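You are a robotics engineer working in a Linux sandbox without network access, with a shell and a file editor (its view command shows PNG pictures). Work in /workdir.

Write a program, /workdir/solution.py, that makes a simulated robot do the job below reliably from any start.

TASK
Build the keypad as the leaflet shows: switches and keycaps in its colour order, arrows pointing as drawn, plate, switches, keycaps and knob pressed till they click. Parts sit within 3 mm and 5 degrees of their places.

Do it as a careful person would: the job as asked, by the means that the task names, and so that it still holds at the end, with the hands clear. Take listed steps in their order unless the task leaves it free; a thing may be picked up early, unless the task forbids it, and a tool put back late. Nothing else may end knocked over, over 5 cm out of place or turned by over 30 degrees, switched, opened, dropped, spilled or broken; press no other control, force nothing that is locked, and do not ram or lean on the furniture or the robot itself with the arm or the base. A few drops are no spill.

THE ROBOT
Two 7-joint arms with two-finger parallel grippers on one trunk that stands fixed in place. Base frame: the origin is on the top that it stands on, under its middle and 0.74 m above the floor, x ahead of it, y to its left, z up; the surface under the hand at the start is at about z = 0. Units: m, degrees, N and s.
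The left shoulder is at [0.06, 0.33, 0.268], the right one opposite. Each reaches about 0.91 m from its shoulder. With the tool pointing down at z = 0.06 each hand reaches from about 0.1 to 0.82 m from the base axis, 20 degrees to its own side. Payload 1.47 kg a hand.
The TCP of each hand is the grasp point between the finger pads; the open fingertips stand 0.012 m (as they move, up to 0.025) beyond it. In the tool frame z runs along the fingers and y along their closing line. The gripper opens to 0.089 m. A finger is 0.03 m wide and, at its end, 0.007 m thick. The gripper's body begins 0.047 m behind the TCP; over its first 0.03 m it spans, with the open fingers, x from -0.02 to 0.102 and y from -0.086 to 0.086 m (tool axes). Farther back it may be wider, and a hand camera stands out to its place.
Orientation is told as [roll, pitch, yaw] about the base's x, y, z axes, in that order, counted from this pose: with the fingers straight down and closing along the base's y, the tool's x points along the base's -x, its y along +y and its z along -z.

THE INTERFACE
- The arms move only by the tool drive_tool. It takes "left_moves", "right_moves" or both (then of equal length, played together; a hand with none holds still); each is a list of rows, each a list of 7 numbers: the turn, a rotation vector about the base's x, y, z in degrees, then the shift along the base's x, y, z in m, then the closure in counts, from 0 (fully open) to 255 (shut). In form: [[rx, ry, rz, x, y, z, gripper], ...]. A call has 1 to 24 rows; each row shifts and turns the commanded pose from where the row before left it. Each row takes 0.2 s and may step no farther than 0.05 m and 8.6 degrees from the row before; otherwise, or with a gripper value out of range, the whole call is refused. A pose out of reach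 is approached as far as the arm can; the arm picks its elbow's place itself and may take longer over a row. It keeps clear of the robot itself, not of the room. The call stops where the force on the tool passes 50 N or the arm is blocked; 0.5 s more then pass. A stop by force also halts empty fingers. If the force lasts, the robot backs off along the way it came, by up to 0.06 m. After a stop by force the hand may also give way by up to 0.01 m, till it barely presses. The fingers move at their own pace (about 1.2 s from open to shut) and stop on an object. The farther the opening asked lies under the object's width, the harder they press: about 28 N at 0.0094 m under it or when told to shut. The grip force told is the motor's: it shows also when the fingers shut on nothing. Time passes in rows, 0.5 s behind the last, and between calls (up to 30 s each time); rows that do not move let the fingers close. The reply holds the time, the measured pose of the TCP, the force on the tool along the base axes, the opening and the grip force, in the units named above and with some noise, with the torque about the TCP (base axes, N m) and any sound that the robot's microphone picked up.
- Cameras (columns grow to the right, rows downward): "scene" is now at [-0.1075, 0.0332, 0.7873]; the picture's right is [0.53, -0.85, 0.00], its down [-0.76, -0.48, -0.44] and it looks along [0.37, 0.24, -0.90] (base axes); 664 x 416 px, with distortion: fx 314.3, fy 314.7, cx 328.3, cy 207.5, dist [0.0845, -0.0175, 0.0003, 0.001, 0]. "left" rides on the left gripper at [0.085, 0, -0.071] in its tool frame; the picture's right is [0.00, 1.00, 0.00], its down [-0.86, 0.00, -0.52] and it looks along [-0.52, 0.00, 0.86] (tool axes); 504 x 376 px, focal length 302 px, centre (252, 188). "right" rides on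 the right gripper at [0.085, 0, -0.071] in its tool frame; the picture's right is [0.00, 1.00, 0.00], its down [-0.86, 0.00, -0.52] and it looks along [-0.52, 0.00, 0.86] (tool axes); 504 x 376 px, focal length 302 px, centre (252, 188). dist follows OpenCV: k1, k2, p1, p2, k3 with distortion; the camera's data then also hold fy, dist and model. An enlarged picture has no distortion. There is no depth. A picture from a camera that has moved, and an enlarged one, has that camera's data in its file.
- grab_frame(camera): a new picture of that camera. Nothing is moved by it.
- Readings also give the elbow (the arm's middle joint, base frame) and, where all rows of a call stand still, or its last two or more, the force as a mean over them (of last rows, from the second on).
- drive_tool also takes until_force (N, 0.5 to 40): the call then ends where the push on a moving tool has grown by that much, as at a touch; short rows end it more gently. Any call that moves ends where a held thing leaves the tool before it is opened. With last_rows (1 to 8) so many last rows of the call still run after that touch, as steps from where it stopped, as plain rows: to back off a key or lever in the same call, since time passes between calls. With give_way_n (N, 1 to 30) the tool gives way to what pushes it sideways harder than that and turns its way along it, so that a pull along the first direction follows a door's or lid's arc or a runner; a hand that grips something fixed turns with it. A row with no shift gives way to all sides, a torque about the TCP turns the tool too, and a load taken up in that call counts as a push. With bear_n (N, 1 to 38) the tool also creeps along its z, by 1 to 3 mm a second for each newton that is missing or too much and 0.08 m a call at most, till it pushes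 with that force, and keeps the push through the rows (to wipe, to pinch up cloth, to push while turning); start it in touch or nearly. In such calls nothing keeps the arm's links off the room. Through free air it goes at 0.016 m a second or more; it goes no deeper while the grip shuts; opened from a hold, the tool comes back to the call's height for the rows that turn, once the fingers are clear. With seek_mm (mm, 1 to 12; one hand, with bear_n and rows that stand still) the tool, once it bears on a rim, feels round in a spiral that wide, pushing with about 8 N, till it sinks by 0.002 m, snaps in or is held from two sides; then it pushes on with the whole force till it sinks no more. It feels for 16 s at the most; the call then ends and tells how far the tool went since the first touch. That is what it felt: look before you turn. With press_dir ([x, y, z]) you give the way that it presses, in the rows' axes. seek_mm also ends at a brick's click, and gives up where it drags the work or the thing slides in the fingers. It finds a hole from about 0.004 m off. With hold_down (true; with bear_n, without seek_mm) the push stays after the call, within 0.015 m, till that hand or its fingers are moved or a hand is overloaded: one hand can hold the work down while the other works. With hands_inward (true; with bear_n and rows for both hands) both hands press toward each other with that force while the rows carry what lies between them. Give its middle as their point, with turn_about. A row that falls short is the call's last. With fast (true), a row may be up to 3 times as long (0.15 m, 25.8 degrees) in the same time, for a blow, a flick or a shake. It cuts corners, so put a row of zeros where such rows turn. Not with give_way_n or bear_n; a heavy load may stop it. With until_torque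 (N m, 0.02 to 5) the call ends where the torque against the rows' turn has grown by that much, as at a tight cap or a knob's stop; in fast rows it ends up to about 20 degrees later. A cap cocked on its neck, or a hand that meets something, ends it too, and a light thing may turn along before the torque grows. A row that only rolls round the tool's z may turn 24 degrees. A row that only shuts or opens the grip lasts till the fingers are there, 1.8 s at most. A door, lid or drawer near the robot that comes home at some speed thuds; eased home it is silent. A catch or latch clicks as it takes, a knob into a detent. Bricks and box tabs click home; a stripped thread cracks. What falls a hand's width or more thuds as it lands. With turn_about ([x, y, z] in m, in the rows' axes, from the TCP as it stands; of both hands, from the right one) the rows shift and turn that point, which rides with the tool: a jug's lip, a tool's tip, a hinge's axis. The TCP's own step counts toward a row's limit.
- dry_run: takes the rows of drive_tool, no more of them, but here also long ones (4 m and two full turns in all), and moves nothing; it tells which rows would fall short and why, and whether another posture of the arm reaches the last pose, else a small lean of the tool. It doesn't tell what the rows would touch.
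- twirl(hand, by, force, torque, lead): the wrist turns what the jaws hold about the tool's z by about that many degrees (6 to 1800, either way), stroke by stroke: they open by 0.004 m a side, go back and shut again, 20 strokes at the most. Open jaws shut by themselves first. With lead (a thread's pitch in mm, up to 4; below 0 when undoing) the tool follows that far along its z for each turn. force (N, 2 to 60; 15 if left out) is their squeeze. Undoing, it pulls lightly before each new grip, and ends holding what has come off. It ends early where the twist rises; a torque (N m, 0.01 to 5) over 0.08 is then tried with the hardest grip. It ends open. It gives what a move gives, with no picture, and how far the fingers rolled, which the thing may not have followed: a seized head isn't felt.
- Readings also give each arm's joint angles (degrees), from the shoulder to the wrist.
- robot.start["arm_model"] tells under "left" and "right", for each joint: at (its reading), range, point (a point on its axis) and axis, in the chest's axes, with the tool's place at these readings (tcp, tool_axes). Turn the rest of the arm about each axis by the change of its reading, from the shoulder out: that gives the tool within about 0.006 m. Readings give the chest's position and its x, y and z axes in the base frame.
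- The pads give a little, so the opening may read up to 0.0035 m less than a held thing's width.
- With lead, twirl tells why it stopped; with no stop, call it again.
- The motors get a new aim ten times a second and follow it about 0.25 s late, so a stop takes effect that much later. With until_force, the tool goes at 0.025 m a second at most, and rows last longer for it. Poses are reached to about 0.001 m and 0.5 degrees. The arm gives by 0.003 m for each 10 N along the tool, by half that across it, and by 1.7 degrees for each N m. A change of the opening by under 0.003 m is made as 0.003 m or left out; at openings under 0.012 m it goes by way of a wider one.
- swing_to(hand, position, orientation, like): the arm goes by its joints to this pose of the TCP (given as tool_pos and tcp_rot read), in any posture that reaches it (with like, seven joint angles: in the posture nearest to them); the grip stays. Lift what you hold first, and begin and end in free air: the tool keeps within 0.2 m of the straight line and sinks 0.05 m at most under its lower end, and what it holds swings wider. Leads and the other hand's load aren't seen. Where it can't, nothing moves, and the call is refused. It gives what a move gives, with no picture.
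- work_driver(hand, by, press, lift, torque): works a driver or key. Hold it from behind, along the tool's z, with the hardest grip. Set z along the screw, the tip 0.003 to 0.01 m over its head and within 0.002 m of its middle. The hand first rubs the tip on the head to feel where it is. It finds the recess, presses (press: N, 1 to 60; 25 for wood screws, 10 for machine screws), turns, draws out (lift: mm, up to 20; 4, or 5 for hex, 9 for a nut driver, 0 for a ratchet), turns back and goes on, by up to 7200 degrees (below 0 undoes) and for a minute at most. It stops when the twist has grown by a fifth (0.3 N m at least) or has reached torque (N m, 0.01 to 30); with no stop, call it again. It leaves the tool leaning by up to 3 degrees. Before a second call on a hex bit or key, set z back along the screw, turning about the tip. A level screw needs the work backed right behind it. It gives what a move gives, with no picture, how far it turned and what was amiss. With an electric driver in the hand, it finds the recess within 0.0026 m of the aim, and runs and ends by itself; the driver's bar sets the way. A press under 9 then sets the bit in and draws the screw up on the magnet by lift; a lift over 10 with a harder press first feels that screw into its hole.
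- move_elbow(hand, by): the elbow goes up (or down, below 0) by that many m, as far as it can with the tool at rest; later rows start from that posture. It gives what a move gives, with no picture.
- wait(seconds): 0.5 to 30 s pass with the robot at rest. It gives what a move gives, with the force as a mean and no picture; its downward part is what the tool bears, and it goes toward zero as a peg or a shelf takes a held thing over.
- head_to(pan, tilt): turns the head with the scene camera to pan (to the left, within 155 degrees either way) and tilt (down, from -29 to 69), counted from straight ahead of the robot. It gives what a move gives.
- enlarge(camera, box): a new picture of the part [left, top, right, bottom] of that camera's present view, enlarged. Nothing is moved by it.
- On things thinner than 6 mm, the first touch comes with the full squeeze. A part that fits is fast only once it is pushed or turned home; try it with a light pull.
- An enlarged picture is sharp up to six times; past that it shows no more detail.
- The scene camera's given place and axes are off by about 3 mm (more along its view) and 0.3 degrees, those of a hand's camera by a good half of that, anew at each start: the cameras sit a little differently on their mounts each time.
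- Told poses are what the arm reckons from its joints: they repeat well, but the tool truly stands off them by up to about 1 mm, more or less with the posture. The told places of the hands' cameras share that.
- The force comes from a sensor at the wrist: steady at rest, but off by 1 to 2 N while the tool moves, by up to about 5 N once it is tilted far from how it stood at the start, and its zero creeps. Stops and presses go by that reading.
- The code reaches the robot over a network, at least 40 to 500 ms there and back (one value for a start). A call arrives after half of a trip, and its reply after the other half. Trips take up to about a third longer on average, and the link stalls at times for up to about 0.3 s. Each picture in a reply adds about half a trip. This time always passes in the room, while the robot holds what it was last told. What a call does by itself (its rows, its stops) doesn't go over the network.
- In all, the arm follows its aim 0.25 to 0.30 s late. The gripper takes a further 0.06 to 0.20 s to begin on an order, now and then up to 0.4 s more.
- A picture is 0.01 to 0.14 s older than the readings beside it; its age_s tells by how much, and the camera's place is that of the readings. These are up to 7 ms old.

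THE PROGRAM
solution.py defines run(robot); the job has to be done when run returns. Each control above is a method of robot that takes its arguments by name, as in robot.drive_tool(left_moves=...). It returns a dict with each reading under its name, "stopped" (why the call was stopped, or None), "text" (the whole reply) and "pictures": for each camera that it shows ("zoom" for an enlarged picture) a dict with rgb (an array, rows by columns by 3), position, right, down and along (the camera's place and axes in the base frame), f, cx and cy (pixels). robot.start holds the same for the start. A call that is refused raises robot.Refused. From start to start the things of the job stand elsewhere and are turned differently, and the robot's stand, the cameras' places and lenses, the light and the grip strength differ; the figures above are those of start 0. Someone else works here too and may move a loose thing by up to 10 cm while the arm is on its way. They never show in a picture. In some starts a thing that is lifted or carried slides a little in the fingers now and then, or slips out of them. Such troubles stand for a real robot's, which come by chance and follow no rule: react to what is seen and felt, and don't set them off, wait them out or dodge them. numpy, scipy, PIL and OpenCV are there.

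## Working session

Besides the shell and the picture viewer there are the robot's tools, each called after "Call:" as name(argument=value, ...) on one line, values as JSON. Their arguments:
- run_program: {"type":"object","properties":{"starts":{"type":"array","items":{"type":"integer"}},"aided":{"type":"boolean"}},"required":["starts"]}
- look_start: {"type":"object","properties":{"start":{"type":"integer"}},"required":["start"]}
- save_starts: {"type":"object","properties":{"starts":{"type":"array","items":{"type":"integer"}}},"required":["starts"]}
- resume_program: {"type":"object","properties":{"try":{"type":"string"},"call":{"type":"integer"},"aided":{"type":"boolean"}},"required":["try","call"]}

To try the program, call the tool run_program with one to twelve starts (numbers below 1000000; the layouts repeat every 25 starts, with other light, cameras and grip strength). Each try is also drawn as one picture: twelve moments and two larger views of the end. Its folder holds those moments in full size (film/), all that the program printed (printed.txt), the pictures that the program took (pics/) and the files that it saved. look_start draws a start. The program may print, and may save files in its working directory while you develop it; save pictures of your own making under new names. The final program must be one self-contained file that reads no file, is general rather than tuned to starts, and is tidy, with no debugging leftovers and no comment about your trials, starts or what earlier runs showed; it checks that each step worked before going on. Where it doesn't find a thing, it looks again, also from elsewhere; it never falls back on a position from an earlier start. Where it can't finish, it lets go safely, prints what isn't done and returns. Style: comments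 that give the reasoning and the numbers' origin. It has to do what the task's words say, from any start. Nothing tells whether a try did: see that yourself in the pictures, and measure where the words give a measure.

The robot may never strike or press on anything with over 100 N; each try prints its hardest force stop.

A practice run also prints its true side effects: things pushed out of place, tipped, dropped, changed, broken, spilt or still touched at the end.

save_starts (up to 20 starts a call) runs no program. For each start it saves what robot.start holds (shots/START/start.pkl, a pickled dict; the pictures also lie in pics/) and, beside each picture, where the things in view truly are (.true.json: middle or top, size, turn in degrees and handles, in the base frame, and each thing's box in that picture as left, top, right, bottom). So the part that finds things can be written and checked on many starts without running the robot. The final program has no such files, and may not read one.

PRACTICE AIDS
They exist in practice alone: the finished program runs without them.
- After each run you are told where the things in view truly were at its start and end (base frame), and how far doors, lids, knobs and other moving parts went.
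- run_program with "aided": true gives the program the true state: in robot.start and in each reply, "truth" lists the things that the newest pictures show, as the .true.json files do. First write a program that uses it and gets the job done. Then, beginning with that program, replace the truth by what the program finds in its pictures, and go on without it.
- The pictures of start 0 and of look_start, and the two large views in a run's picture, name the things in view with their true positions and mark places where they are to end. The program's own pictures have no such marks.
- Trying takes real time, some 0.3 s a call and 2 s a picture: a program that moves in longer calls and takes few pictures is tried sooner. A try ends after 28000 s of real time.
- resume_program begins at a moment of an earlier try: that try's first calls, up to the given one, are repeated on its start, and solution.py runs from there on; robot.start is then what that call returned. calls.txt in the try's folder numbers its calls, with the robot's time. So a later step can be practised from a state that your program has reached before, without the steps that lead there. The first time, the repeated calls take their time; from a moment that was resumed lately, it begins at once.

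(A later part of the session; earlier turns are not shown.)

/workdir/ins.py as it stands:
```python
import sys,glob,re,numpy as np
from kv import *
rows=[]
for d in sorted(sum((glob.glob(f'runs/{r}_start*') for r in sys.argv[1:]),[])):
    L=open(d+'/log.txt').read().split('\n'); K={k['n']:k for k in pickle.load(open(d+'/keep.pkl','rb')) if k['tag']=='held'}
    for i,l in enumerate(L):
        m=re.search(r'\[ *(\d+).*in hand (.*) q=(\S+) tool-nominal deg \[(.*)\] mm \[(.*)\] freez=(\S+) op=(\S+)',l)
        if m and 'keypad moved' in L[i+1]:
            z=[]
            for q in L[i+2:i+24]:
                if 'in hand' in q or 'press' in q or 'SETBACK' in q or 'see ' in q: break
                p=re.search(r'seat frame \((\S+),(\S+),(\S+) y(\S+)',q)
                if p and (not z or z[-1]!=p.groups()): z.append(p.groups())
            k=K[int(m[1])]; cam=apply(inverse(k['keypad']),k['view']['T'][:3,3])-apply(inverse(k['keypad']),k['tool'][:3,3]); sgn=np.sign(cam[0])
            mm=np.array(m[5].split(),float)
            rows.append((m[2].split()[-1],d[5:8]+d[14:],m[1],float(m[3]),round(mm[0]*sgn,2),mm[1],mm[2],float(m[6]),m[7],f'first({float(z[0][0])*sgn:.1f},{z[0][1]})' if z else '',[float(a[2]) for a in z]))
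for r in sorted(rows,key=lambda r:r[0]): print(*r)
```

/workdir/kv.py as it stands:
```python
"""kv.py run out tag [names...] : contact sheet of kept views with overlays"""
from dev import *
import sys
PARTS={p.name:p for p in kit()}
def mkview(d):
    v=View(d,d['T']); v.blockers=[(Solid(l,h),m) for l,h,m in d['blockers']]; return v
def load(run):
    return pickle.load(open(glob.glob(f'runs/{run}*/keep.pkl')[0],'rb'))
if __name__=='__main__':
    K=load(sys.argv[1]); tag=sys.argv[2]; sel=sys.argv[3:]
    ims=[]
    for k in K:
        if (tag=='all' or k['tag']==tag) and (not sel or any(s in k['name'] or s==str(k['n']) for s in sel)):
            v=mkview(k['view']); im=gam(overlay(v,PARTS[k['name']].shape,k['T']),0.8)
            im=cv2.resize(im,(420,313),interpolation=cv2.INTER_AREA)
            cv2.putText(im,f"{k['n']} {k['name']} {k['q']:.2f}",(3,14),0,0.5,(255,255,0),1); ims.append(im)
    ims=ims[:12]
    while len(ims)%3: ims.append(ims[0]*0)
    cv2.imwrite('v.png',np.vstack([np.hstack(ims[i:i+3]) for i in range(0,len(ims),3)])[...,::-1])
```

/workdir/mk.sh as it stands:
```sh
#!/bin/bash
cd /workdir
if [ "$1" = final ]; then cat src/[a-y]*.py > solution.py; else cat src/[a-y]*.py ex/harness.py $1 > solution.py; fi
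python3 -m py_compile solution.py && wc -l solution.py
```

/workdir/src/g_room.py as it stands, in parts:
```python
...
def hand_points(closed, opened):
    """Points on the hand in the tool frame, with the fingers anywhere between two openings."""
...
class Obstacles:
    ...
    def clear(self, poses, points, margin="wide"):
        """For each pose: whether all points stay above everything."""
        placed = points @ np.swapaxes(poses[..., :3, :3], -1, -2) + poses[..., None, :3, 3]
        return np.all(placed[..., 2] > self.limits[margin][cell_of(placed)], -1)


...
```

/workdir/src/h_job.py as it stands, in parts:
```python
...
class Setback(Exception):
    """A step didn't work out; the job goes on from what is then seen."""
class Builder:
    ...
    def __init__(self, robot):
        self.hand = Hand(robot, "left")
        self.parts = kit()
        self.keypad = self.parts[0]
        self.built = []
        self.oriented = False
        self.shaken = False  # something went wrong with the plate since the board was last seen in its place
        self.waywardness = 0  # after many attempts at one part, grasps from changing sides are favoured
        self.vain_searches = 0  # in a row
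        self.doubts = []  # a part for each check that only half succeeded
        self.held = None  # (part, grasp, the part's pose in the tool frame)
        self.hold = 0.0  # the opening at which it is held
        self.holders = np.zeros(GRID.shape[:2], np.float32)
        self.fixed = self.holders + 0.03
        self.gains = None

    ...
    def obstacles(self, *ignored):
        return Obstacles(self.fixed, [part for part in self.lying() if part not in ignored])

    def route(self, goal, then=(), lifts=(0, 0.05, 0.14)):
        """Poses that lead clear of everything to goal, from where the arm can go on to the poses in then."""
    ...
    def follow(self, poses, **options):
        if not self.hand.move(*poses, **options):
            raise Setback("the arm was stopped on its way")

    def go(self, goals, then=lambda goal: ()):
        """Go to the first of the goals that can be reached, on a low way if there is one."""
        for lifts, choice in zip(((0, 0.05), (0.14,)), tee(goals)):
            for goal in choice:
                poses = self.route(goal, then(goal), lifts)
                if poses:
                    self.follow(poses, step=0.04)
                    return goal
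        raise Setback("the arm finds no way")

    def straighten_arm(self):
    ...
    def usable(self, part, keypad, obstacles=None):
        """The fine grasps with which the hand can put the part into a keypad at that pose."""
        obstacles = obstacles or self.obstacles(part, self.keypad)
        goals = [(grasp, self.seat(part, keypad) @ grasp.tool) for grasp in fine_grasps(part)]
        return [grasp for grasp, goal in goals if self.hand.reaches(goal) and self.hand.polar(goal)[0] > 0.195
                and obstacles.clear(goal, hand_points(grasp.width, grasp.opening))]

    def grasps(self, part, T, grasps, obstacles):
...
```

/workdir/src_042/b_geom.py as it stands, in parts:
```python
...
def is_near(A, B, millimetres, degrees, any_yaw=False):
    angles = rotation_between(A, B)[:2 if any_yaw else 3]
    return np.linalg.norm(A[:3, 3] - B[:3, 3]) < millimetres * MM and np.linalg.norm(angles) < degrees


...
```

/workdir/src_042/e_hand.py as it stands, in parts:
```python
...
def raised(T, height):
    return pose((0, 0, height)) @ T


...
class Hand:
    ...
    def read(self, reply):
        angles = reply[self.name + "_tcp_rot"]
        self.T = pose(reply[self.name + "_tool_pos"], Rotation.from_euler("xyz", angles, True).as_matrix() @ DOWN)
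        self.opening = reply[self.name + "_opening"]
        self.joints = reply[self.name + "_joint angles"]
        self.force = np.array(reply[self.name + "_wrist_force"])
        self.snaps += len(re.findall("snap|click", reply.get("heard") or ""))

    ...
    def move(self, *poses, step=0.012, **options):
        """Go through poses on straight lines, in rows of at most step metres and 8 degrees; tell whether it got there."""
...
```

```bash
cd /workdir && cat ex/harness.py ex/chaos.py sb.sh lg.sh; nproc; ./lg.sh 045_start30 190 212
```

```text
# ===== development harness =====
import pickle, time, traceback
_LOG = open('log.txt', 'w'); _KEEP = []; _S = dict(depth=0, n=0, truth={}, t=0, pics=0)
def P(*a): print(f"[{_S['n']:4d} {_S['t']:6.0f}]" + '  ' * _S['depth'], *a, file=_LOG, flush=True)
def desc(T): return 'None' if T is None else f"({T[0,3]/MM:.1f},{T[1,3]/MM:.1f},{T[2,3]/MM:.1f} y{yaw_of(T):.1f} t{math.degrees(math.acos(np.clip(T[2,2],-1,1))):.1f})"
def _d(x):
    if isinstance(x, Part): return x.name
    if isinstance(x, Grasp): return f"G(fine={x.fine} askew={x.askew} c={x.cost:.1f} {desc(x.tool)})"
    if isinstance(x, np.ndarray) and x.shape == (4, 4): return desc(x)
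    if isinstance(x, (list, tuple)): return f'[{len(x)}]'
    if isinstance(x, (View, Overview)) or callable(x): return ''
    if isinstance(x, float): return f'{x:.3f}'
    return str(x)[:40]
class _Robot:
    def __init__(s, r): s._r = r; s.start = r.start; s.Refused = r.Refused
    def __getattr__(s, name):
        def call(**k):
            try: r = getattr(s._r, name)(**k)
            except s._r.Refused as e: P('REFUSED', name, str(e)[:150]); raise
            _S['n'] += 1; _S['t'] = r.get('t', _S['t']); _S['pics'] += len(r.get('pictures') or {})
            for t in r.get('truth', []): _S['truth'][t['name']] = t
            if r.get('heard'): P('HEARD', r['heard'], r.get('left_wrist_force'))
            if r.get('stopped'): P('stopped:', r['stopped'][:70], r.get('left_tool_pos'), r.get('left_wrist_force'))
            for key in r:
                if 'out of reach' in key: P(name, key[:40], str(r[key])[:110])
                if 'would fall short' in key: P('DRY', len(k.get('left_moves', [])), key[:60], str(r[key])[:200])
            if name == 'move_elbow': P('elbow', r['left_joint angles'], r['left_tool_pos'])
            return r
        return call
def _wrap(cls, name, post=None):
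    f = getattr(cls, name)
    def g(self, *a, **k):
        P(name, *map(_d, a)); _S['depth'] += 1
        try:
            r = f(self, *a, **k)
            if post or r is not None: P('->', _d(r), post(self, *a) if post else '')
            return r
        except Setback as e:
            if not getattr(e, 'told', 0): P('SETBACK', e); e.told = 1
            raise
        finally: _S['depth'] -= 1
    setattr(cls, name, g)
for _n in 'survey take put_aside shift nudge check_board insert press attempt'.split(): _wrap(Builder, _n)
_wrap(Hand, 'upright_elbow', lambda s: s.joints)
_wrap(Builder, 'straighten_arm', lambda s: s.hand.joints)
_wrap(Builder, 'orient', lambda s: desc(s.keypad.T))
_accept = Builder.accept
def _acc(self, part, view, T, q, doubt):
    r = _accept(self, part, view, T, q, doubt)
    P('see', part.name, desc(T), f'q={q:.2f}', 'OK' if r else 'NO', desc(part.T) if r else '')
    _KEEP.append(dict(tag='see', name=part.name, view=_v(view), T=T, q=q, ok=r, n=_S['n'], built=len(self.built))); return r
Builder.accept = _acc
def _v(view): return dict(rgb=view.rgb, f=view.f, cx=view.centre[0] + .5, cy=view.centre[1] + .5, T=view.T, blockers=[(s.low, s.high, m) for s, m in view.blockers])
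_search = search
def search(view, *a):
    r = _search(view, *a); _S['last'] = (view, *r); return r
_lih = Builder.look_in_hand
def _lh(self):
    r = _lih(self); view = _S['last'][0]; part, grasp, inside = self.held; e = row_between(np.eye(4), grasp.tool @ inside); free = grasp.tool @ inverse(self.hand.T) @ _S['last'][1]
    P('in hand', part.name, f"q={_S['last'][2]:.2f}", 'tool-nominal deg', np.round(e[:3], 1), 'mm', np.round(e[3:] / MM, 2), f'freez={free[2,3]/MM:.2f} op={self.hand.opening/MM:.1f}')
    _KEEP.append(dict(tag='held', name=part.name, view=_v(view), T=_S['last'][1], q=_S['last'][2], n=_S['n'], tool=self.hand.T, built=len(self.built), keypad=self.keypad.T)); return r
Builder.look_in_hand = _lh
_lu = Builder.line_up
def _lu2(self):
    a = self.keypad.T; _lu(self); e = row_between(np.eye(4), inverse(a) @ self.keypad.T); P('keypad moved', np.round(e[3:5] / MM, 2), round(e[2], 2))
Builder.line_up = _lu2
_ch = Builder.check_hold
def _ch2(self):
    part, g, inside = self.held
    if self.keypad.T is not None and part is not self.keypad:
        e = inverse(self.seat(part)) @ self.hand.T @ inside
        if np.linalg.norm(e[:3, 3]) < .03: P('part in seat frame', desc(e), np.round(self.hand.force, 1))
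    _ch(self)
Builder.check_hold = _ch2
_is = Builder.inspect
def _is2(self, part):
    r = _is(self, part); v, T, q = _S['last']; P('seated', r, part.name, desc(inverse(self.seat(part)) @ T), f'q={q:.2f}')
    _KEEP.append(dict(tag='seated', name=part.name, view=_v(v), T=T, q=q, n=_S['n'], keypad=self.keypad.T, built=len(self.built))); return r
Builder.inspect = _is2
_rf = Builder.reach_for
def _rf2(self, part, fine):
    g, T = _rf(self, part, fine); P('grasp', _d(g), 'world', desc(T @ g.tool) if g else '', 'j', self.hand.joints); return g, T
Builder.reach_for = _rf2
_gr = Hand.grip
def _gr2(self, o):
    _gr(self, o)
    if o == 0 and self.opening > .001: P(f'gripped {self.opening/MM:.1f}')
Hand.grip = _gr2
_ex = Builder.examine
def _ex2(self, part, view, place, last):
    T, q = _ex(self, part, view, place, last); _S['ex'] = (place, last)
    if q < .6: P('exam', part.name, 'at', desc(place), '->', desc(T), f'q={q:.2f}'); _KEEP.append(dict(tag='exam', name=part.name, view=_v(view), T=T, q=q, n=_S['n'], built=len(self.built), place=place, last=last))
    return T, q
Builder.examine = _ex2
_wrap(Hand, 'seek'); _wrap(Hand, 'wiggle')
import zlib, base64
_STATES = {}
def _snap(b):
    h = b.hand; idx = b.parts.index
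    return zlib.compress(pickle.dumps(dict(T=[p.T for p in b.parts], lost=[p.lost for p in b.parts], built=[idx(p) for p in b.built], oriented=b.oriented, shaken=b.shaken, hold=b.hold,
        held=b.held and (idx(b.held[0]), tuple(b.held[1]), b.held[2]), holders=b.holders, fixed=b.fixed, gains=b.gains,
        hand={k: v for k, v in h.__dict__.items() if k != 'robot'})))
def _restore(robot, blob):
    d = pickle.loads(zlib.decompress(blob)); init = Hand.__init__
    def fake(s, r, name): s.__dict__.update(d['hand']); s.robot = r
    Hand.__init__ = fake; b = Builder(robot); Hand.__init__ = init
    for p, T in zip(b.parts, d['T']): p.T = T
    for p, T in zip(b.parts, d.get('lost', [])): p.lost = T
    for i in d['built']: b.add(b.parts[i])
    for k in 'oriented hold holders fixed gains'.split(): setattr(b, k, d[k])
    b.shaken = d.get('shaken', len(b.built) == 1)
    if d['held']: b.held = (b.parts[d['held'][0]], Grasp(*d['held'][1]), d['held'][2])
    return b
_at = Builder.attempt
def _at2(self, part):
    _STATES[_S['n']] = _snap(self); return _at(self, part)
Builder.attempt = _at2
_run = run
def run(robot):
    t0 = time.time()
    try: _run(_Robot(robot))
    except Exception: P(traceback.format_exc()); raise
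    finally:
        P('END real', round(time.time() - t0), 'pics', _S['pics']); pickle.dump(_KEEP, open('keep.pkl', 'wb')); pickle.dump(_STATES, open('states.pkl', 'wb'))


# ===== practice only: drops of my own, to exercise the recovery =====
import random
_C = dict(rng=None, done=set(), dragged=0)
_P_DROP = 0.75
_follow = Builder.follow
def _cf(self, poses, **o):
    hand = self.hand
    if _C['rng'] is None: _C['rng'] = random.Random(int(hand.robot.start['left_tool_pos'][0] * 1e5) + 1)
    rng = _C['rng']
    if self.held and self.held[1].fine and self.held[0].name not in _C['done'] and len(poses) > 2:
        _C['done'].add(self.held[0].name)
        if rng.random() < _P_DROP:
            rows = []
            for A, B in zip((hand.aim, *poses), poses):
                row = row_between(A, B); c = max(1, math.ceil(np.linalg.norm(row[:3]) / 8), math.ceil(np.linalg.norm(row[3:]) / o.get('step', .012)))
                rows += [row / c] * c
            k = min(len(rows) - 1, rng.randint(len(rows) // 4, len(rows) + 2))
            if k > 18: hand.drive(rows[:k - 18]); rows = rows[k - 18:]; k = 18
            opened = max(0, round(255 * (1 - (hand.opening + 0.008) / FULL_OPENING)))
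            moves = [[*map(float, r), 255 if i < k - 1 else opened] for i, r in enumerate(rows[:k + 3])]
            hand.read(hand.robot.drive_tool(left_moves=moves)); hand.aim = hand.T
            P('CHAOS dropped', self.held[0].name, desc(hand.T))
            raise Setback('the chaos')
    _follow(self, poses, **o)
Builder.follow = _cf
#!/bin/bash
# setbacks and oddities of all starts of a run
for d in runs/$1_start*; do echo "== $d $(tail -1 $d/log.txt | sed 's/  */ /g')"; grep -e SETBACK -e "wiggle" -e "seek$" -e "seek " -e put_aside -e "shift " -e "nudge " -e check_board -e CHAOS -e Traceback -e Error -e "HEARD [^s]" -e "stopped:" -e REFUSED $d/log.txt | grep -v -e "push on" -e "it sank" -e "changed by as" | sed -e 's/  */ /g' -e 's/^\[ *\([0-9]*\) *[0-9]*\]/\1/' -e 's/stopped: stopped in row [0-9]* (left hand)://' -e 's/SETBACK the/!/' | cut -c1-70 | tr '\n' ';'; echo; done
#!/bin/bash
# compact view of a run's log: lg.sh folder [from call] [to call]
awk -v f=${2:-0} -v t=${3:-99999} '{n=substr($0,2,4)+0; if (n>=f && n<=t) print}' runs/$1*/log.txt | grep -v -e straighten -e "None \[" -e "by as muc" -e "-> True" -e "dry_run" -e "attempt" -e upright_elbow -e "see case.*q=0.9.*OK" | sed -e 's/  */ /g' -e 's/tool-nominal //' -e 's/^\[ *\([0-9]*\) *[0-9]*\]/\1/' -e 's/ OK (.*/ OK/' -e 's/part in seat frame/psf/' -e 's/ j \[.*//' -e 's/stopped: stopped in row [0-9]* (left hand)://' | cut -c1-150
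2
192 see plate (280.4,15.2,10.3 y-61.6 t11.4) q=0.99 OK
194 grasp G(fine=False askew=0 c=9.8 (-25.1,0.0,23.9 y180.0 t179.7)) world (273.1,39.1,34.8 y-61.6 t168.6)
196  the held thing left the tool; the comman [0.2765, 0.0411, 0.0388] [2.6, 3.9, 5.0]
196 gripped 17.3
197 SETBACK the fingers missed the plate
198 check_board
203 see case (297.9,160.1,-0.1 y0.7 t0.1) q=0.87 OK
204 seated True board (0.9,-0.2,0.0 y0.1 t0.0) q=0.80
204 take plate [12]
208 exam plate at (281.2,15.1,13.7 y-61.6 t0.0) -> (269.0,16.1,-13.5 y120.0 t29.0) q=0.37
208 see plate (269.0,16.1,-13.5 y120.0 t29.0) q=0.37 NO 
208 SETBACK the plate has moved
209 survey [1]
```

```bash
cd /workdir && ./lg.sh 045_start30 160 260; sed -n 190,200p runs/045_start30/calls.txt | cut -c1-250
```

```text
160 gripped 50.0
161 insert
163 CHAOS dropped plate (294.9,70.3,80.3 y-130.9 t179.9)
163 SETBACK the chaos
165 survey [1]
179 see plate (281.2,15.9,9.1 y-61.7 t2.6) q=0.92 OK
179 check_board
184 seated True board (0.0,-0.2,0.0 y0.1 t0.0) q=0.90
184 take plate [12]
188 see plate (280.5,15.6,10.2 y-61.6 t11.4) q=0.95 OK
192 see plate (280.4,15.2,10.3 y-61.6 t11.4) q=0.99 OK
194 grasp G(fine=False askew=0 c=9.8 (-25.1,0.0,23.9 y180.0 t179.7)) world (273.1,39.1,34.8 y-61.6 t168.6)
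196  the held thing left the tool; the comman [0.2765, 0.0411, 0.0388] [2.6, 3.9, 5.0]
196 gripped 17.3
197 SETBACK the fingers missed the plate
198 check_board
203 see case (297.9,160.1,-0.1 y0.7 t0.1) q=0.87 OK
204 seated True board (0.9,-0.2,0.0 y0.1 t0.0) q=0.80
204 take plate [12]
208 exam plate at (281.2,15.1,13.7 y-61.6 t0.0) -> (269.0,16.1,-13.5 y120.0 t29.0) q=0.37
208 see plate (269.0,16.1,-13.5 y120.0 t29.0) q=0.37 NO 
208 SETBACK the plate has moved
209 survey [1]
223 see plate (268.2,8.0,12.7 y-58.9 t16.4) q=0.94 OK
223 check_board
228 seated True board (0.1,-0.2,0.0 y0.1 t0.0) q=0.90
228 take plate [12]
232 see plate (268.1,7.4,12.7 y-58.9 t17.0) q=0.99 OK
234 grasp G(fine=False askew=0 c=12.1 (-32.8,0.0,25.0 y180.0 t160.7)) world (257.8,39.2,37.6 y37.6 t154.7)
237 gripped 50.0
238 put_aside
239 in hand plate q=0.79 deg [ 1.2 -0.5 -1.2] mm [ 1.74 -0.78 -2.73] freez=-2.77 op=50.0
244 -> False 
247 take plate [12]
251 see plate (138.8,105.4,-0.3 y62.4 t0.4) q=0.95 OK
252 exam orange keycap at (197.5,170.5,5.5 y43.8 t0.0) -> (196.8,170.4,0.2 y-136.2 t0.5) q=0.00
252 see orange keycap (196.8,170.4,0.2 y-136.2 t0.5) q=0.00 NO 
253 see yellow switch (204.1,101.7,-0.0 y33.7 t0.6) q=0.93 OK
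255 grasp G(fine=True askew=0 c=2.1 (0.0,0.0,23.9 y0.0 t180.0)) world (138.9,105.6,23.9 y0.0 t180.0)
257 gripped 50.0
258 insert
190 291.1 s drive_tool
191 291.9 s drive_tool
192 292.0 s enlarge
193 292.5 s dry_run
194 293.4 s drive_tool
195 297.6 s drive_tool
196 299.4 s drive_tool
197 301.9 s drive_tool
198 303.3 s drive_tool
199 303.6 s dry_run
200 306.0 s drive_tool
```

```bash
cd /workdir && cp -r src src_046 && ./mk.sh
```

```text
2007 solution.py
```

Call:
run_program(starts=[50,53,51,52])

```text
start 50: the program ran to its end; ended at 813 s after 469 calls; force stops 0; side effects: none; picture: runs/046_start50/film.png
truly, at the start (base frame, m): keypad case middle [0.371, 0.168, 0.01], turned 180.0 degrees; keypad board middle [0.193, 0.045, 0.019], turned 38.0 degrees; switch plate middle [0.315, 0.027, 0.017], turned -92.0 degrees; red key switch middle [0.225, 0.275, 0.008], turned 83.0 degrees; blue key switch middle [0.149, 0.145, 0.008], turned 142.0 degrees; brown key switch middle [0.181, 0.222, 0.008], turned 28.0 degrees; yellow key switch middle [0.252, 0.2, 0.008], turned -101.0 degrees; green keycap middle [0.305, 0.419, 0.012], turned -76.0 degrees; orange keycap middle [0.29, 0.528, 0.006], turned 170.0 degrees; purple keycap middle [0.049, 0.205, 0.006], turned 142.0 degrees; teal keycap middle [0.253, 0.156, 0.006], turned -74.0 degrees; volume knob middle [0.36, 0.294, 0.008], turned -83.0 degrees; phone case pack middle [0.748, 0.016, 0.248], turned -90.0 degrees; leaflet middle [0.555, 0.22, 0.133], turned -89.0 degrees; earphone pack middle [0.738, -0.137, 0.248], turned -90.0 degrees; plate holder middle [0.315, 0.027, 0.007], turned -92.0 degrees
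truly, at the end (base frame, m): keypad case middle [0.372, 0.168, 0.01], turned -180.0 degrees; keypad board middle [0.372, 0.167, 0.022], turned -180.0 degrees; switch plate middle [0.372, 0.168, 0.019], turned -180.0 degrees; red key switch middle [0.417, 0.168, 0.024], turned -89.0 degrees; blue key switch middle [0.398, 0.168, 0.024], turned 91.0 degrees; brown key switch middle [0.379, 0.168, 0.024], turned -90.0 degrees; yellow key switch middle [0.36, 0.168, 0.024], turned -180.0 degrees; green keycap middle [0.417, 0.168, 0.033], turned 180.0 degrees; orange keycap middle [0.398, 0.168, 0.033], turned 0.0 degrees; purple keycap middle [0.379, 0.168, 0.033], turned -180.0 degrees; teal keycap middle [0.36, 0.168, 0.033], turned 180.0 degrees; volume knob middle [0.332, 0.167, 0.03], turned -25.0 degrees; plate holder middle [0.315, 0.027, 0.007], turned -92.0 degrees; leaflet middle [0.555, 0.22, 0.133], turned -89.0 degrees; switch holder middle [0.244, 0.406, 0.003], turned -82.0 degrees; clear dome middle [0.345, -0.453, 0.026], turned -90.0 degrees

start 53: the program ran to its end; ended at 718 s after 541 calls; force stops 0; side effects: none; picture: runs/046_start53/film.png
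truly, at the start (base frame, m): keypad case middle [0.268, 0.229, 0.01], turned -77.0 degrees; keypad board middle [0.38, 0.143, 0.014], turned 23.0 degrees; switch plate middle [0.27, 0.04, 0.017], turned -90.0 degrees; red key switch middle [0.168, 0.212, 0.008], turned -166.0 degrees; blue key switch middle [0.375, 0.363, 0.014], turned 176.0 degrees; brown key switch middle [0.073, 0.248, 0.008], turned 38.0 degrees; yellow key switch middle [0.119, 0.184, 0.008], turned 141.0 degrees; green keycap middle [0.394, 0.4, 0.008], turned 15.0 degrees; orange keycap middle [0.401, 0.282, 0.006], turned 88.0 degrees; purple keycap middle [0.29, 0.517, 0.006], turned 5.0 degrees; volume knob middle [0.151, 0.258, 0.008], turned -22.0 degrees; phone case pack middle [0.748, 0.016, 0.248], turned -90.0 degrees; leaflet middle [0.551, 0.23, 0.133], turned -91.0 degrees; earphone pack middle [0.738, -0.137, 0.248], turned -90.0 degrees; plate holder middle [0.27, 0.04, 0.007], turned -90.0 degrees; holder pack middle [0.75, 0.016, 0.488], turned -90.0 degrees
truly, at the end (base frame, m): keypad case middle [0.268, 0.23, 0.01], turned -79.0 degrees; keypad board middle [0.269, 0.231, 0.022], turned -79.0 degrees; switch plate middle [0.268, 0.23, 0.019], turned -79.0 degrees; red key switch middle [0.26, 0.275, 0.024], turned -169.0 degrees; yellow key switch middle [0.271, 0.219, 0.024], turned -169.0 degrees; green keycap middle [0.26, 0.275, 0.033], turned -79.0 degrees; orange keycap middle [0.263, 0.256, 0.033], turned 101.0 degrees; purple keycap middle [0.267, 0.237, 0.033], turned -79.0 degrees; teal keycap middle [0.271, 0.219, 0.033], turned -79.0 degrees; volume knob middle [0.276, 0.191, 0.03], turned -33.0 degrees; plate holder middle [0.27, 0.04, 0.007],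 turned -90.0 degrees; switch holder middle [0.272, 0.384, 0.003], turned -91.0 degrees; leaflet middle [0.551, 0.23, 0.133], turned -91.0 degrees; clear dome middle [0.345, -0.453, 0.026], turned -90.0 degrees; camera parts holder middle [0.28, -0.495, 0.003], turned -90.0 degrees; scrap tray middle [0.31, -0.14, 0.013], turned -90.0 degrees

start 51: the program ran to its end; ended at 623 s after 481 calls; force stops 0; side effects: none; picture: runs/046_start51/film.png
truly, at the start (base frame, m): keypad case middle [0.268, 0.158, 0.01], turned 30.0 degrees; keypad board middle [0.174, -0.058, 0.015], turned -38.0 degrees; switch plate middle [0.3, 0.001, 0.017], turned -86.0 degrees; blue key switch middle [0.369, 0.322, 0.014], turned 151.0 degrees; yellow key switch middle [0.366, 0.147, 0.008], turned 79.0 degrees; orange keycap middle [0.443, 0.032, 0.006], turned -84.0 degrees; purple keycap middle [0.374, 0.415, 0.006], turned 151.0 degrees; teal keycap middle [0.417, 0.153, 0.006], turned -161.0 degrees; volume knob middle [0.157, 0.169, 0.008], turned 171.0 degrees; leaflet middle [0.599, 0.17, 0.133], turned -90.0 degrees; switch holder middle [0.327, 0.301, 0.003], turned -93.0 degrees; plate holder middle [0.3, 0.001, 0.007], turned -86.0 degrees; scrap tray middle [0.36, -0.19, 0.013], turned -90.0 degrees; phone case pack middle [0.798, -0.033, 0.248], turned -90.0 degrees
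truly, at the end (base frame, m): keypad case middle [0.27, 0.16, 0.01], turned 31.0 degrees; keypad board middle [0.269, 0.16, 0.022], turned 31.0 degrees; switch plate middle [0.27, 0.16, 0.019], turned 31.0 degrees; green keycap middle [0.231, 0.137, 0.033], turned 31.0 degrees; orange keycap middle [0.247, 0.147, 0.033], turned -149.0 degrees; purple keycap middle [0.264, 0.157, 0.033], turned 31.0 degrees; teal keycap middle [0.28, 0.167, 0.033], turned 31.0 degrees; volume knob middle [0.303, 0.181, 0.03], turned 6.0 degrees; switch holder middle [0.327, 0.301, 0.003], turned -93.0 degrees; plate holder middle [0.3, 0.001, 0.007], turned -86.0 degrees; leaflet middle [0.599, 0.17, 0.133], turned -90.0 degrees; clear dome middle [0.395, -0.503, 0.026], turned -90.0 degrees; camera parts holder middle [0.33, -0.545, 0.003], turned -90.0 degrees; leaflet middle [0.599, -0.4, 0.133], turned -90.0 degrees; scrap tray middle [0.36, -0.19, 0.013], turned -90.0 degrees; new lens middle [0.25, -0.23, 0.012], turned -90.0 degrees

start 52: the program ran to its end; ended at 691 s after 492 calls; force stops 0; side effects: none; picture: runs/046_start52/film.png
truly, at the start (base frame, m): keypad case middle [0.203, 0.164, 0.01], turned 5.0 degrees; keypad board middle [0.112, -0.052, 0.017], turned -121.0 degrees; switch plate middle [0.217, 0.027, 0.017], turned -96.0 degrees; red key switch middle [0.372, 0.222, 0.008], turned 153.0 degrees; blue key switch middle [0.325, 0.253, 0.008], turned -65.0 degrees; brown key switch middle [0.345, 0.421, 0.014], turned 9.0 degrees; green keycap middle [0.332, 0.33, 0.012], turned 116.0 degrees; orange keycap middle [0.058, 0.13, 0.006], turned 57.0 degrees; purple keycap middle [0.306, 0.149, 0.006], turned 79.0 degrees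; volume knob middle [0.107, 0.203, 0.008], turned -78.0 degrees; leaflet middle [0.499, 0.188, 0.133], turned -90.0 degrees; phone case pack middle [0.698, -0.034, 0.248], turned -90.0 degrees; card reader pack middle [0.695, 0.12, 0.488], turned -90.0 degrees; earphone pack middle [0.687, -0.187, 0.248], turned -90.0 degrees; plate holder middle [0.217, 0.027, 0.007], turned -96.0 degrees; switch holder middle [0.248, 0.359, 0.003], turned -88.0 degrees
truly, at the end (base frame, m): keypad case middle [0.204, 0.164, 0.01], turned 5.0 degrees; switch plate middle [0.204, 0.164, 0.019], turned 5.0 degrees; red key switch middle [0.159, 0.16, 0.024], turned -85.0 degrees; blue key switch middle [0.178, 0.162, 0.024], turned 95.0 degrees; brown key switch middle [0.197, 0.163, 0.024], turned 95.0 degrees; green keycap middle [0.159, 0.16, 0.033], turned 6.0 degrees; orange keycap middle [0.178, 0.162, 0.033], turned 95.0 degrees; purple keycap middle [0.197, 0.163, 0.033], turned 5.0 degrees; teal keycap middle [0.216, 0.165, 0.033], turned 6.0 degrees; volume knob middle [0.243, 0.168, 0.03], turned 155.0 degrees; plate holder middle [0.217, 0.027, 0.007], turned -96.0 degrees; switch holder middle [0.248, 0.359, 0.003], turned -88.0 degrees; leaflet middle [0.499, 0.188, 0.133], turned -90.0 degrees; clear dome middle [0.295, -0.503, 0.026], turned -90.0 degrees; leaflet middle [0.499, -0.4, 0.133], turned -90.0 degrees; camera parts holder middle [0.23, -0.545, 0.003], turned -90.0 degrees
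```

```bash
cd /workdir; ./sb.sh 046; for d in runs/046_start*; do grep -c "HEARD snap" $d/log.txt; cat $d/printed.txt | head -3; done; python3 ins.py 046 | tail -50
```

```text
== runs/046_start50 [ 469 813] END real 860 pics 98
95 wiggle 0.400;127 put_aside;150 wiggle 1.500;175 wiggle 1.500;193 put_aside;253 wiggle 1.500;353 put_aside;
== runs/046_start51 [ 481 623] END real 750 pics 103
64 wiggle 0.400;89 wiggle 0.400;127 wiggle 1.500;163 ! blue switch has moved;221 put_aside;248 wiggle 1.500;249 seek;283 wiggle 1.500;369 ! purple keycap has slid in the fingers;371 put_aside;
== runs/046_start52 [ 492 691] END real 802 pics 106
160 wiggle 1.500;222 ! fingers missed the yellow switch;241 ! yellow switch has moved;267 put_aside;290 wiggle 1.500;314 ! arm was stopped on its way;447 put_aside;
== runs/046_start53 [ 541 718] END real 848 pics 108
94 wiggle 0.400;95 seek;123 put_aside;146 wiggle 1.500;180 wiggle 1.500;211 put_aside;238 wiggle 1.500;255 put_aside;278 wiggle 1.500;307 put_aside;364 wiggle 1.500;397 ! purple keycap has slid in the fingers;399 put_aside;450 put_aside;473 wiggle 1.500;501 put_aside;
10
10
10
10
```

```bash
cd /workdir && cat ins.py | head -30; ./lg.sh 046_start52 210 330; ./lg.sh 046_start51 150 180; ./lg.sh 046_start51 355 375
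```

```text
import sys,glob,re,numpy as np
from kv import *
rows=[]
for d in sorted(sum((glob.glob(f'runs/{r}_start*') for r in sys.argv[1:]),[])):
    L=open(d+'/log.txt').read().split('\n'); K={k['n']:k for k in pickle.load(open(d+'/keep.pkl','rb')) if k['tag']=='held'}
    for i,l in enumerate(L):
        m=re.search(r'\[ *(\d+).*in hand (.*) q=(\S+) tool-nominal deg \[(.*)\] mm \[(.*)\] freez=(\S+) op=(\S+)',l)
        if m and 'keypad moved' in L[i+1]:
            z=[]
            for q in L[i+2:i+24]:
                if 'in hand' in q or 'press' in q or 'SETBACK' in q or 'see ' in q: break
                p=re.search(r'seat frame \((\S+),(\S+),(\S+) y(\S+)',q)
                if p and (not z or z[-1]!=p.groups()): z.append(p.groups())
            k=K[int(m[1])]; cam=apply(inverse(k['keypad']),k['view']['T'][:3,3])-apply(inverse(k['keypad']),k['tool'][:3,3]); sgn=np.sign(cam[0])
            mm=np.array(m[5].split(),float)
            rows.append((m[2].split()[-1],d[5:8]+d[14:],m[1],float(m[3]),round(mm[0]*sgn,2),mm[1],mm[2],float(m[6]),m[7],f'first({float(z[0][0])*sgn:.1f},{z[0][1]})' if z else '',[float(a[2]) for a in z]))
for r in sorted(rows,key=lambda r:r[0]): print(*r)
213 seated True brown switch (-0.0,-0.0,0.0 y0.0 t0.0) q=0.86
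213 take yellow switch [4]
217 see yellow switch (257.0,398.1,6.7 y23.8 t0.8) q=0.90 OK
219 grasp G(fine=True askew=0 c=0.0 (5.0,0.0,31.3 y0.0 t180.0)) world (259.2,393.1,37.3 y0.0 t180.0)
222 SETBACK the fingers missed the yellow switch
223 take yellow switch [4]
227 exam yellow switch at (257.2,397.7,13.5 y23.8 t0.0) -> (260.7,398.9,7.0 y24.5 t2.2) q=0.05
227 see yellow switch (260.7,398.9,7.0 y24.5 t2.2) q=0.05 NO 
231 exam yellow switch at (257.2,397.7,13.5 y23.8 t0.0) -> (256.5,397.9,6.5 y25.2 t0.4) q=0.05
231 see yellow switch (256.5,397.9,6.5 y25.2 t0.4) q=0.05 NO 
236 exam yellow switch at (257.2,397.7,13.5 y23.8 t0.0) -> (256.4,395.3,5.5 y25.1 t1.3) q=0.04
236 see yellow switch (256.4,395.3,5.5 y25.1 t1.3) q=0.04 NO 
241 exam yellow switch at (257.2,397.7,13.5 y23.8 t0.0) -> (258.4,400.5,6.6 y26.3 t2.1) q=0.05
241 see yellow switch (258.4,400.5,6.6 y26.3 t2.1) q=0.05 NO 
241 SETBACK the yellow switch has moved
241 survey [1]
258 see yellow switch (177.4,344.9,7.9 y23.7 t2.0) q=0.86 OK
258 take yellow switch [4]
262 see yellow switch (179.7,343.9,6.3 y113.2 t0.4) q=0.86 OK
264 grasp G(fine=False askew=0 c=10.4 (-0.0,-5.4,30.3 y90.0 t153.0)) world (184.3,345.8,36.3 y-156.8 t153.0)
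266 gripped 15.7
267 put_aside
268 in hand yellow switch q=0.82 deg [-0.1 0. 0.4] mm [-0.01 0.03 -0.3 ] freez=-0.27 op=15.7
273 -> False 
273 take yellow switch [4]
277 see yellow switch (300.7,250.8,0.9 y143.9 t0.6) q=0.96 OK
279 grasp G(fine=True askew=0 c=0.0 (5.0,0.0,31.3 y0.0 t180.0)) world (303.3,254.3,31.3 y0.0 t180.0)
281 gripped 14.4
282 insert
286 in hand yellow switch q=0.76 deg [ 0.2 -0.5 0. ] mm [0.16 0.04 0.5 ] freez=0.69 op=14.4
287 psf (0.1,-0.4,12.5 y-0.2 t0.3) [ 0.2 0.1 -0.6]
288 keypad moved [-0.09 -0.46] -0.07
290 psf (0.5,-0.4,4.1 y-0.1 t0.3) [ 0. 0.1 -0.8]
290 wiggle 1.500
291 HEARD snap [-2.4, 3.3, 9.8]
291 psf (0.4,-0.2,0.2 y0.2 t0.3) [-2.4 3.3 9.8]
291 psf (-0.1,-0.1,0.2 y0.2 t0.3) [-2.4 3.3 9.8]
298 seated True yellow switch (0.1,-0.1,0.0 y1.2 t0.0) q=0.89
298 take green keycap [4]
302 see green keycap (330.5,331.3,5.8 y115.5 t0.2) q=0.82 OK
304 grasp G(fine=True askew=0 c=0.0 (6.5,0.0,26.3 y0.0 t180.0)) world (327.7,337.3,32.3 y0.0 t180.0)
306 gripped 18.0
307 insert
311 in hand green keycap q=0.76 deg [ 0.3 -0.2 0. ] mm [-0.26 0.02 0.52] freez=0.28 op=18.0
312 psf (0.4,-0.3,10.2 y-0.1 t0.2) [ 0.2 -0.2 0.1]
313 keypad moved [-0.3 -0.68] -0.14
314 drive_tool left hand out of reach, approached as fa row 1 (row 1: the arm would meet the robot's body; short by 0.003 m and 0.0 degrees)
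314 SETBACK the arm was stopped on its way
316 gripped 18.0
316 insert
319 see case (205.0,165.6,0.1 y5.0 t0.0) q=0.89 OK
320 in hand green keycap q=0.75 deg [ 0.3 -0.2 0. ] mm [-0.27 0.03 0.53] freez=0.28 op=18.0
321 psf (-0.4,0.2,10.0 y-0.1 t0.1) [ 0.2 -0.3 -0.3]
322 keypad moved [-1.47 -1.35] -0.1
324 psf (0.2,-0.4,1.7 y0.0 t0.1) [ 1.1 0.5 -0.3]
324 psf (0.2,-0.4,1.7 y0.0 t0.1) [ 1.1 0.5 -0.3]
324 psf (-0.0,-0.1,1.7 y0.0 t0.1) [ 1.1 0.5 -0.3]
325 press green keycap
151 exam blue switch at (370.0,321.1,13.5 y61.2 t0.0) -> (376.3,321.9,4.3 y60.3 t1.9) q=0.00
151 see blue switch (376.3,321.9,4.3 y60.3 t1.9) q=0.00 NO 
155 exam blue switch at (370.0,321.1,13.5 y61.2 t0.0) -> (368.3,318.9,6.0 y61.2 t0.0) q=0.00
155 see blue switch (368.3,318.9,6.0 y61.2 t0.0) q=0.00 NO 
159 exam blue switch at (370.0,321.1,13.5 y61.2 t0.0) -> (373.1,326.4,6.1 y60.9 t0.2) q=0.00
159 see blue switch (373.1,326.4,6.1 y60.9 t0.2) q=0.00 NO 
163 exam blue switch at (370.0,321.1,13.5 y61.2 t0.0) -> (368.8,321.0,5.9 y61.6 t0.1) q=0.00
163 see blue switch (368.8,321.0,5.9 y61.6 t0.1) q=0.00 NO 
163 SETBACK the blue switch has moved
163 survey [1]
179 see blue switch (292.0,293.6,9.9 y60.7 t3.4) q=0.78 OK
179 take blue switch [4]
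358 see purple keycap (373.9,414.9,-0.5 y150.8 t0.2) q=0.93 OK
360 grasp G(fine=True askew=0 c=0.0 (6.5,0.0,26.3 y0.0 t180.0)) world (368.5,417.9,26.3 y0.0 t180.0)
362 gripped 17.9
363 insert
366 see case (269.0,160.3,-0.1 y31.1 t0.0) q=0.81 OK
367 in hand purple keycap q=0.90 deg [-11.8 0.5 -0. ] mm [ 0.16 -0.83 -2.31] freez=-3.04 op=17.5
368 psf (0.2,0.3,10.4 y-0.1 t0.4) [ 0.4 -0.3 0.5]
369 in hand purple keycap q=0.90 deg [-11.8 0.5 -0. ] mm [ 0.12 -0.84 -2.28] freez=-2.96 op=17.5
369 SETBACK the purple keycap has slid in the fingers
371 gripped 17.5
371 put_aside
372 in hand purple keycap q=0.90 deg [-11.6 0.4 0.1] mm [ 0.18 -0.8 -2.33] freez=-3.07 op=17.5
```

```bash
cd /workdir && python3 - <<'E'
import re
p='src/h_job.py'; s=open(p).read()
s=s.replace('''        self.doubts = []  # a part for each check that only half succeeded
''','''        self.doubts = []  # a part for each check that only half succeeded
        self.unreached = []  # tool poses that the arm failed to get to
''')
s=s.replace('''        if not self.hand.move(*poses, **options):
            raise Setback("the arm was stopped on its way")
''','''        if not self.hand.move(*poses, **options):
            self.unreached.append(poses[-1])
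            raise Setback("the arm was stopped on its way")
''')
s=s.replace('''        for lifts, choice in zip(((0, 0.05), (0.14,)), tee(goals)):
            for goal in choice:
                poses = self.route(goal, then(goal), lifts)
                if poses:
                    self.follow(poses, step=0.04)
                    return goal
        raise Setback("the arm finds no way")
''','''        *choices, tried = tee(goals, 3)
        for lifts, choice in zip(((0, 0.05), (0.14,)), choices):
            for goal in choice:
                poses = self.route(goal, then(goal), lifts)
                if poses:
                    self.follow(poses, step=0.04)
                    return goal
        self.unreached += tried
        raise Setback("the arm finds no way")

    def barred(self, goal):
        """Whether the arm has failed twice to get to that tool pose, or to one right above it."""
        return sum(is_near(raised(T, goal[2, 3] - T[2, 3]), goal, 10, 10) for T in self.unreached) > 1
''')
s=s.replace('''                and obstacles.clear(goal, hand_points(grasp.width, grasp.opening))]
''','''                and obstacles.clear(goal, hand_points(grasp.width, grasp.opening)) and not self.barred(goal)]
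''')
open(p,'w').write(s)
E
./mk.sh ex/chaos.py
```

```text
2041 solution.py
```

Call:
run_program(starts=[30,31,34,35])

```text
start 30: the program ran to its end; ended at 1741 s after 1133 calls; force stops 0; side effects: none; picture: runs/047_start30/film.png
truly, at the start (base frame, m): keypad case middle [0.298, 0.159, 0.01], turned 1.0 degrees; keypad board middle [0.15, -0.001, 0.019], turned -64.0 degrees; switch plate middle [0.261, -0.026, 0.017], turned -83.0 degrees; red key switch middle [0.325, 0.224, 0.014], turned 170.0 degrees; blue key switch middle [0.419, 0.21, 0.008], turned 121.0 degrees; brown key switch middle [0.284, 0.278, 0.014], turned -179.0 degrees; yellow key switch middle [0.204, 0.101, 0.008], turned -56.0 degrees; green keycap middle [0.058, 0.243, 0.006], turned 120.0 degrees; orange keycap middle [0.197, 0.17, 0.006], turned 134.0 degrees; purple keycap middle [0.387, 0.102, 0.006], turned 172.0 degrees; volume knob middle [0.442, -0.125, 0.008], turned -58.0 degrees; leaflet middle [0.55, 0.125, 0.133], turned -90.0 degrees; phone case pack middle [0.748, -0.083, 0.248], turned -90.0 degrees; plate holder middle [0.261, -0.026, 0.007], turned -83.0 degrees; switch holder middle [0.27, 0.287, 0.003], turned -90.0 degrees; earphone pack middle [0.738, -0.237, 0.248], turned -90.0 degrees
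truly, at the end (base frame, m): keypad case middle [0.293, 0.175, 0.01], turned 0.0 degrees; switch plate middle [0.293, 0.175, 0.019], turned 0.0 degrees; yellow key switch middle [0.305, 0.175, 0.024], turned 0.0 degrees; green keycap middle [0.248, 0.175, 0.033], turned 0.0 degrees; orange keycap middle [0.267, 0.175, 0.033], turned -91.0 degrees; purple keycap middle [0.286, 0.175, 0.033], turned 0.0 degrees; teal keycap middle [0.305, 0.175, 0.033], turned 0.0 degrees; volume knob middle [0.332, 0.175, 0.03], turned 14.0 degrees; switch holder middle [0.27, 0.288, 0.003], turned -90.0 degrees; leaflet middle [0.55, 0.125, 0.133], turned -90.0 degrees; plate holder middle [0.261, -0.026, 0.007], turned -83.0 degrees; clear dome middle [0.345, -0.553, 0.026], turned -90.0 degrees; camera parts holder middle [0.28, -0.595, 0.003], turned -90.0 degrees; leaflet middle [0.549, -0.45, 0.133], turned -90.0 degrees; new lens middle [0.2, -0.28, 0.012], turned -90.0 degrees; scrap tray middle [0.31, -0.24, 0.013], turned -90.0 degrees

start 31: the program ran to its end; ended at 1572 s after 965 calls; force stops 0; side effects: none; picture: runs/047_start31/film.png
truly, at the start (base frame, m): keypad case middle [0.307, 0.144, 0.01], turned 26.0 degrees; keypad board middle [0.193, 0.291, 0.016], turned -91.0 degrees; switch plate middle [0.22, -0.01, 0.017], turned -90.0 degrees; red key switch middle [0.315, 0.238, 0.008], turned 158.0 degrees; yellow key switch middle [0.072, 0.159, 0.008], turned -42.0 degrees; green keycap middle [0.238, 0.285, 0.012], turned 13.0 degrees; orange keycap middle [0.222, 0.323, 0.012], turned 169.0 degrees; purple keycap middle [0.202, 0.186, 0.006], turned 0.0 degrees; teal keycap middle [0.117, 0.233, 0.006], turned -111.0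 degrees; volume knob middle [0.093, 0.102, 0.008], turned -86.0 degrees; leaflet middle [0.5, 0.187, 0.133], turned -88.0 degrees; switch holder middle [0.268, 0.348, 0.003], turned -93.0 degrees; phone case pack middle [0.698, -0.034, 0.248], turned -90.0 degrees; holder pack middle [0.7, -0.034, 0.488], turned -90.0 degrees; plate holder middle [0.22, -0.01, 0.007], turned -90.0 degrees; earphone pack middle [0.687, -0.187, 0.248], turned -90.0 degrees
truly, at the end (base frame, m): keypad case middle [0.305, 0.144, 0.01], turned 24.0 degrees; switch plate middle [0.305, 0.144, 0.019], turned 24.0 degrees; green keycap middle [0.264, 0.125, 0.033], turned 24.0 degrees; orange keycap middle [0.281, 0.133, 0.033], turned 114.0 degrees; purple keycap middle [0.299, 0.141, 0.033], turned 24.0 degrees; teal keycap middle [0.316, 0.149, 0.033], turned 24.0 degrees; volume knob middle [0.342, 0.161, 0.03], turned -81.0 degrees; leaflet middle [0.5, 0.187, 0.133], turned -88.0 degrees; switch holder middle [0.268, 0.348, 0.003], turned -93.0 degrees; plate holder middle [0.22, -0.01, 0.007], turned -90.0 degrees; clear dome middle [0.295, -0.503, 0.026], turned -90.0 degrees; leaflet middle [0.499, -0.4, 0.133], turned -90.0 degrees; camera parts holder middle [0.23, -0.545, 0.003], turned -90.0 degrees; scrap tray middle [0.26, -0.19, 0.013], turned -90.0 degrees; card reader pack middle [0.689, -0.494, 0.248], turned -90.0 degrees; phone case pack middle [0.698, -0.034, 0.248], turned -90.0 degrees

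start 34: the program ran to its end; ended at 1201 s after 879 calls; force stops 0; side effects: none; picture: runs/047_start34/film.png
truly, at the start (base frame, m): keypad case middle [0.15, 0.261, 0.01], turned 89.0 degrees; keypad board middle [0.196, -0.148, 0.02], turned 28.0 degrees; switch plate middle [0.299, -0.101, 0.017], turned -97.0 degrees; red key switch middle [0.095, 0.099, 0.008], turned -120.0 degrees; blue key switch middle [0.268, 0.36, 0.008], turned -170.0 degrees; brown key switch middle [0.32, 0.264, 0.014], turned -65.0 degrees; yellow key switch middle [0.431, 0.077, 0.008], turned 64.0 degrees; green keycap middle [0.136, -0.052, 0.006], turned -161.0 degrees; orange keycap middle [0.373, 0.019, 0.006], turned 86.0 degrees; purple keycap middle [0.526, 0.352, 0.006], turned -40.0 degrees; teal keycap middle [0.382, 0.12, 0.006], turned -166.0 degrees; volume knob middle [0.14, 0.061, 0.008], turned 72.0 degrees; leaflet middle [0.596, 0.106, 0.133], turned -91.0 degrees; plate holder middle [0.299, -0.101, 0.007], turned -97.0 degrees; phone case pack middle [0.798, -0.134, 0.248], turned -90.0 degrees; switch holder middle [0.318, 0.239, 0.003], turned -91.0 degrees
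truly, at the end (base frame, m): keypad case middle [0.313, 0.067, 0.01], turned 93.0 degrees; switch plate middle [0.313, 0.067, 0.019], turned 93.0 degrees; yellow key switch middle [0.313, 0.08, 0.024], turned -176.0 degrees; green keycap middle [0.316, 0.022, 0.033], turned 93.0 degrees; orange keycap middle [0.315, 0.041, 0.033], turned -87.0 degrees; purple keycap middle [0.314, 0.061, 0.033], turned 93.0 degrees; teal keycap middle [0.313, 0.08, 0.033], turned 93.0 degrees; volume knob middle [0.311, 0.108, 0.03], turned -5.0 degrees; switch holder middle [0.407, 0.234, 0.003], turned -61.0 degrees; plate holder middle [0.299, -0.101, 0.007], turned -97.0 degrees; leaflet middle [0.619, 0.108, 0.133], turned -96.0 degrees; clear dome middle [0.395, -0.603, 0.026], turned -90.0 degrees; camera parts holder middle [0.33, -0.645, 0.003], turned -90.0 degrees; new lens middle [0.25, -0.33, 0.012], turned -90.0 degrees; leaflet middle [0.598, -0.5, 0.133], turned -90.0 degrees; scrap tray middle [0.36, -0.29, 0.013], turned -90.0 degrees

start 35: the program ran to its end; ended at 1355 s after 751 calls; force stops 0; side effects: none; picture: runs/047_start35/film.png
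truly, at the start (base frame, m): keypad case middle [0.403, 0.169, 0.01], turned 179.0 degrees; keypad board middle [0.137, 0.205, 0.01], turned 17.0 degrees; switch plate middle [0.302, -0.031, 0.017], turned -90.0 degrees; red key switch middle [0.274, 0.13, 0.008], turned 57.0 degrees; blue key switch middle [0.145, 0.056, 0.008], turned -15.0 degrees; brown key switch middle [0.426, 0.337, 0.014], turned -155.0 degrees; yellow key switch middle [0.292, 0.181, 0.008], turned -38.0 degrees; green keycap middle [0.464, 0.273, 0.006], turned -2.0 degrees; orange keycap middle [0.431, 0.105, 0.006], turned 71.0 degrees; purple keycap middle [0.195, 0.264, 0.006], turned 162.0 degrees; teal keycap middle [0.15, 0.295, 0.006], turned -134.0 degrees; volume knob middle [0.297, 0.225, 0.008], turned 51.0 degrees; leaflet middle [0.593, 0.115, 0.133], turned -92.0 degrees; plate holder middle [0.302, -0.031, 0.007], turned -90.0 degrees; switch holder middle [0.32, 0.337, 0.003], turned -90.0 degrees; scrap tray middle [0.36, -0.19, 0.013], turned -90.0 degrees
truly, at the end (base frame, m): keypad case middle [0.392, 0.188, 0.01], turned 174.0 degrees; switch plate middle [0.392, 0.188, 0.019], turned 174.0 degrees; green keycap middle [0.437, 0.183, 0.033], turned 173.0 degrees; orange keycap middle [0.418, 0.185, 0.033], turned 174.0 degrees; purple keycap middle [0.399, 0.187, 0.033], turned 174.0 degrees; teal keycap middle [0.38, 0.189, 0.033], turned 174.0 degrees; volume knob middle [0.353, 0.191, 0.03], turned -123.0 degrees; switch holder middle [0.32, 0.337, 0.003], turned -90.0 degrees; leaflet middle [0.593, 0.115, 0.133], turned -92.0 degrees; plate holder middle [0.302, -0.031, 0.007], turned -90.0 degrees; clear dome middle [0.395, -0.503, 0.026], turned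 -90.0 degrees; camera parts holder middle [0.33, -0.545, 0.003], turned -90.0 degrees; leaflet middle [0.599, -0.4, 0.133], turned -90.0 degrees; scrap tray middle [0.36, -0.19, 0.013], turned -90.0 degrees; new lens middle [0.25, -0.23, 0.012], turned -90.0 degrees
```

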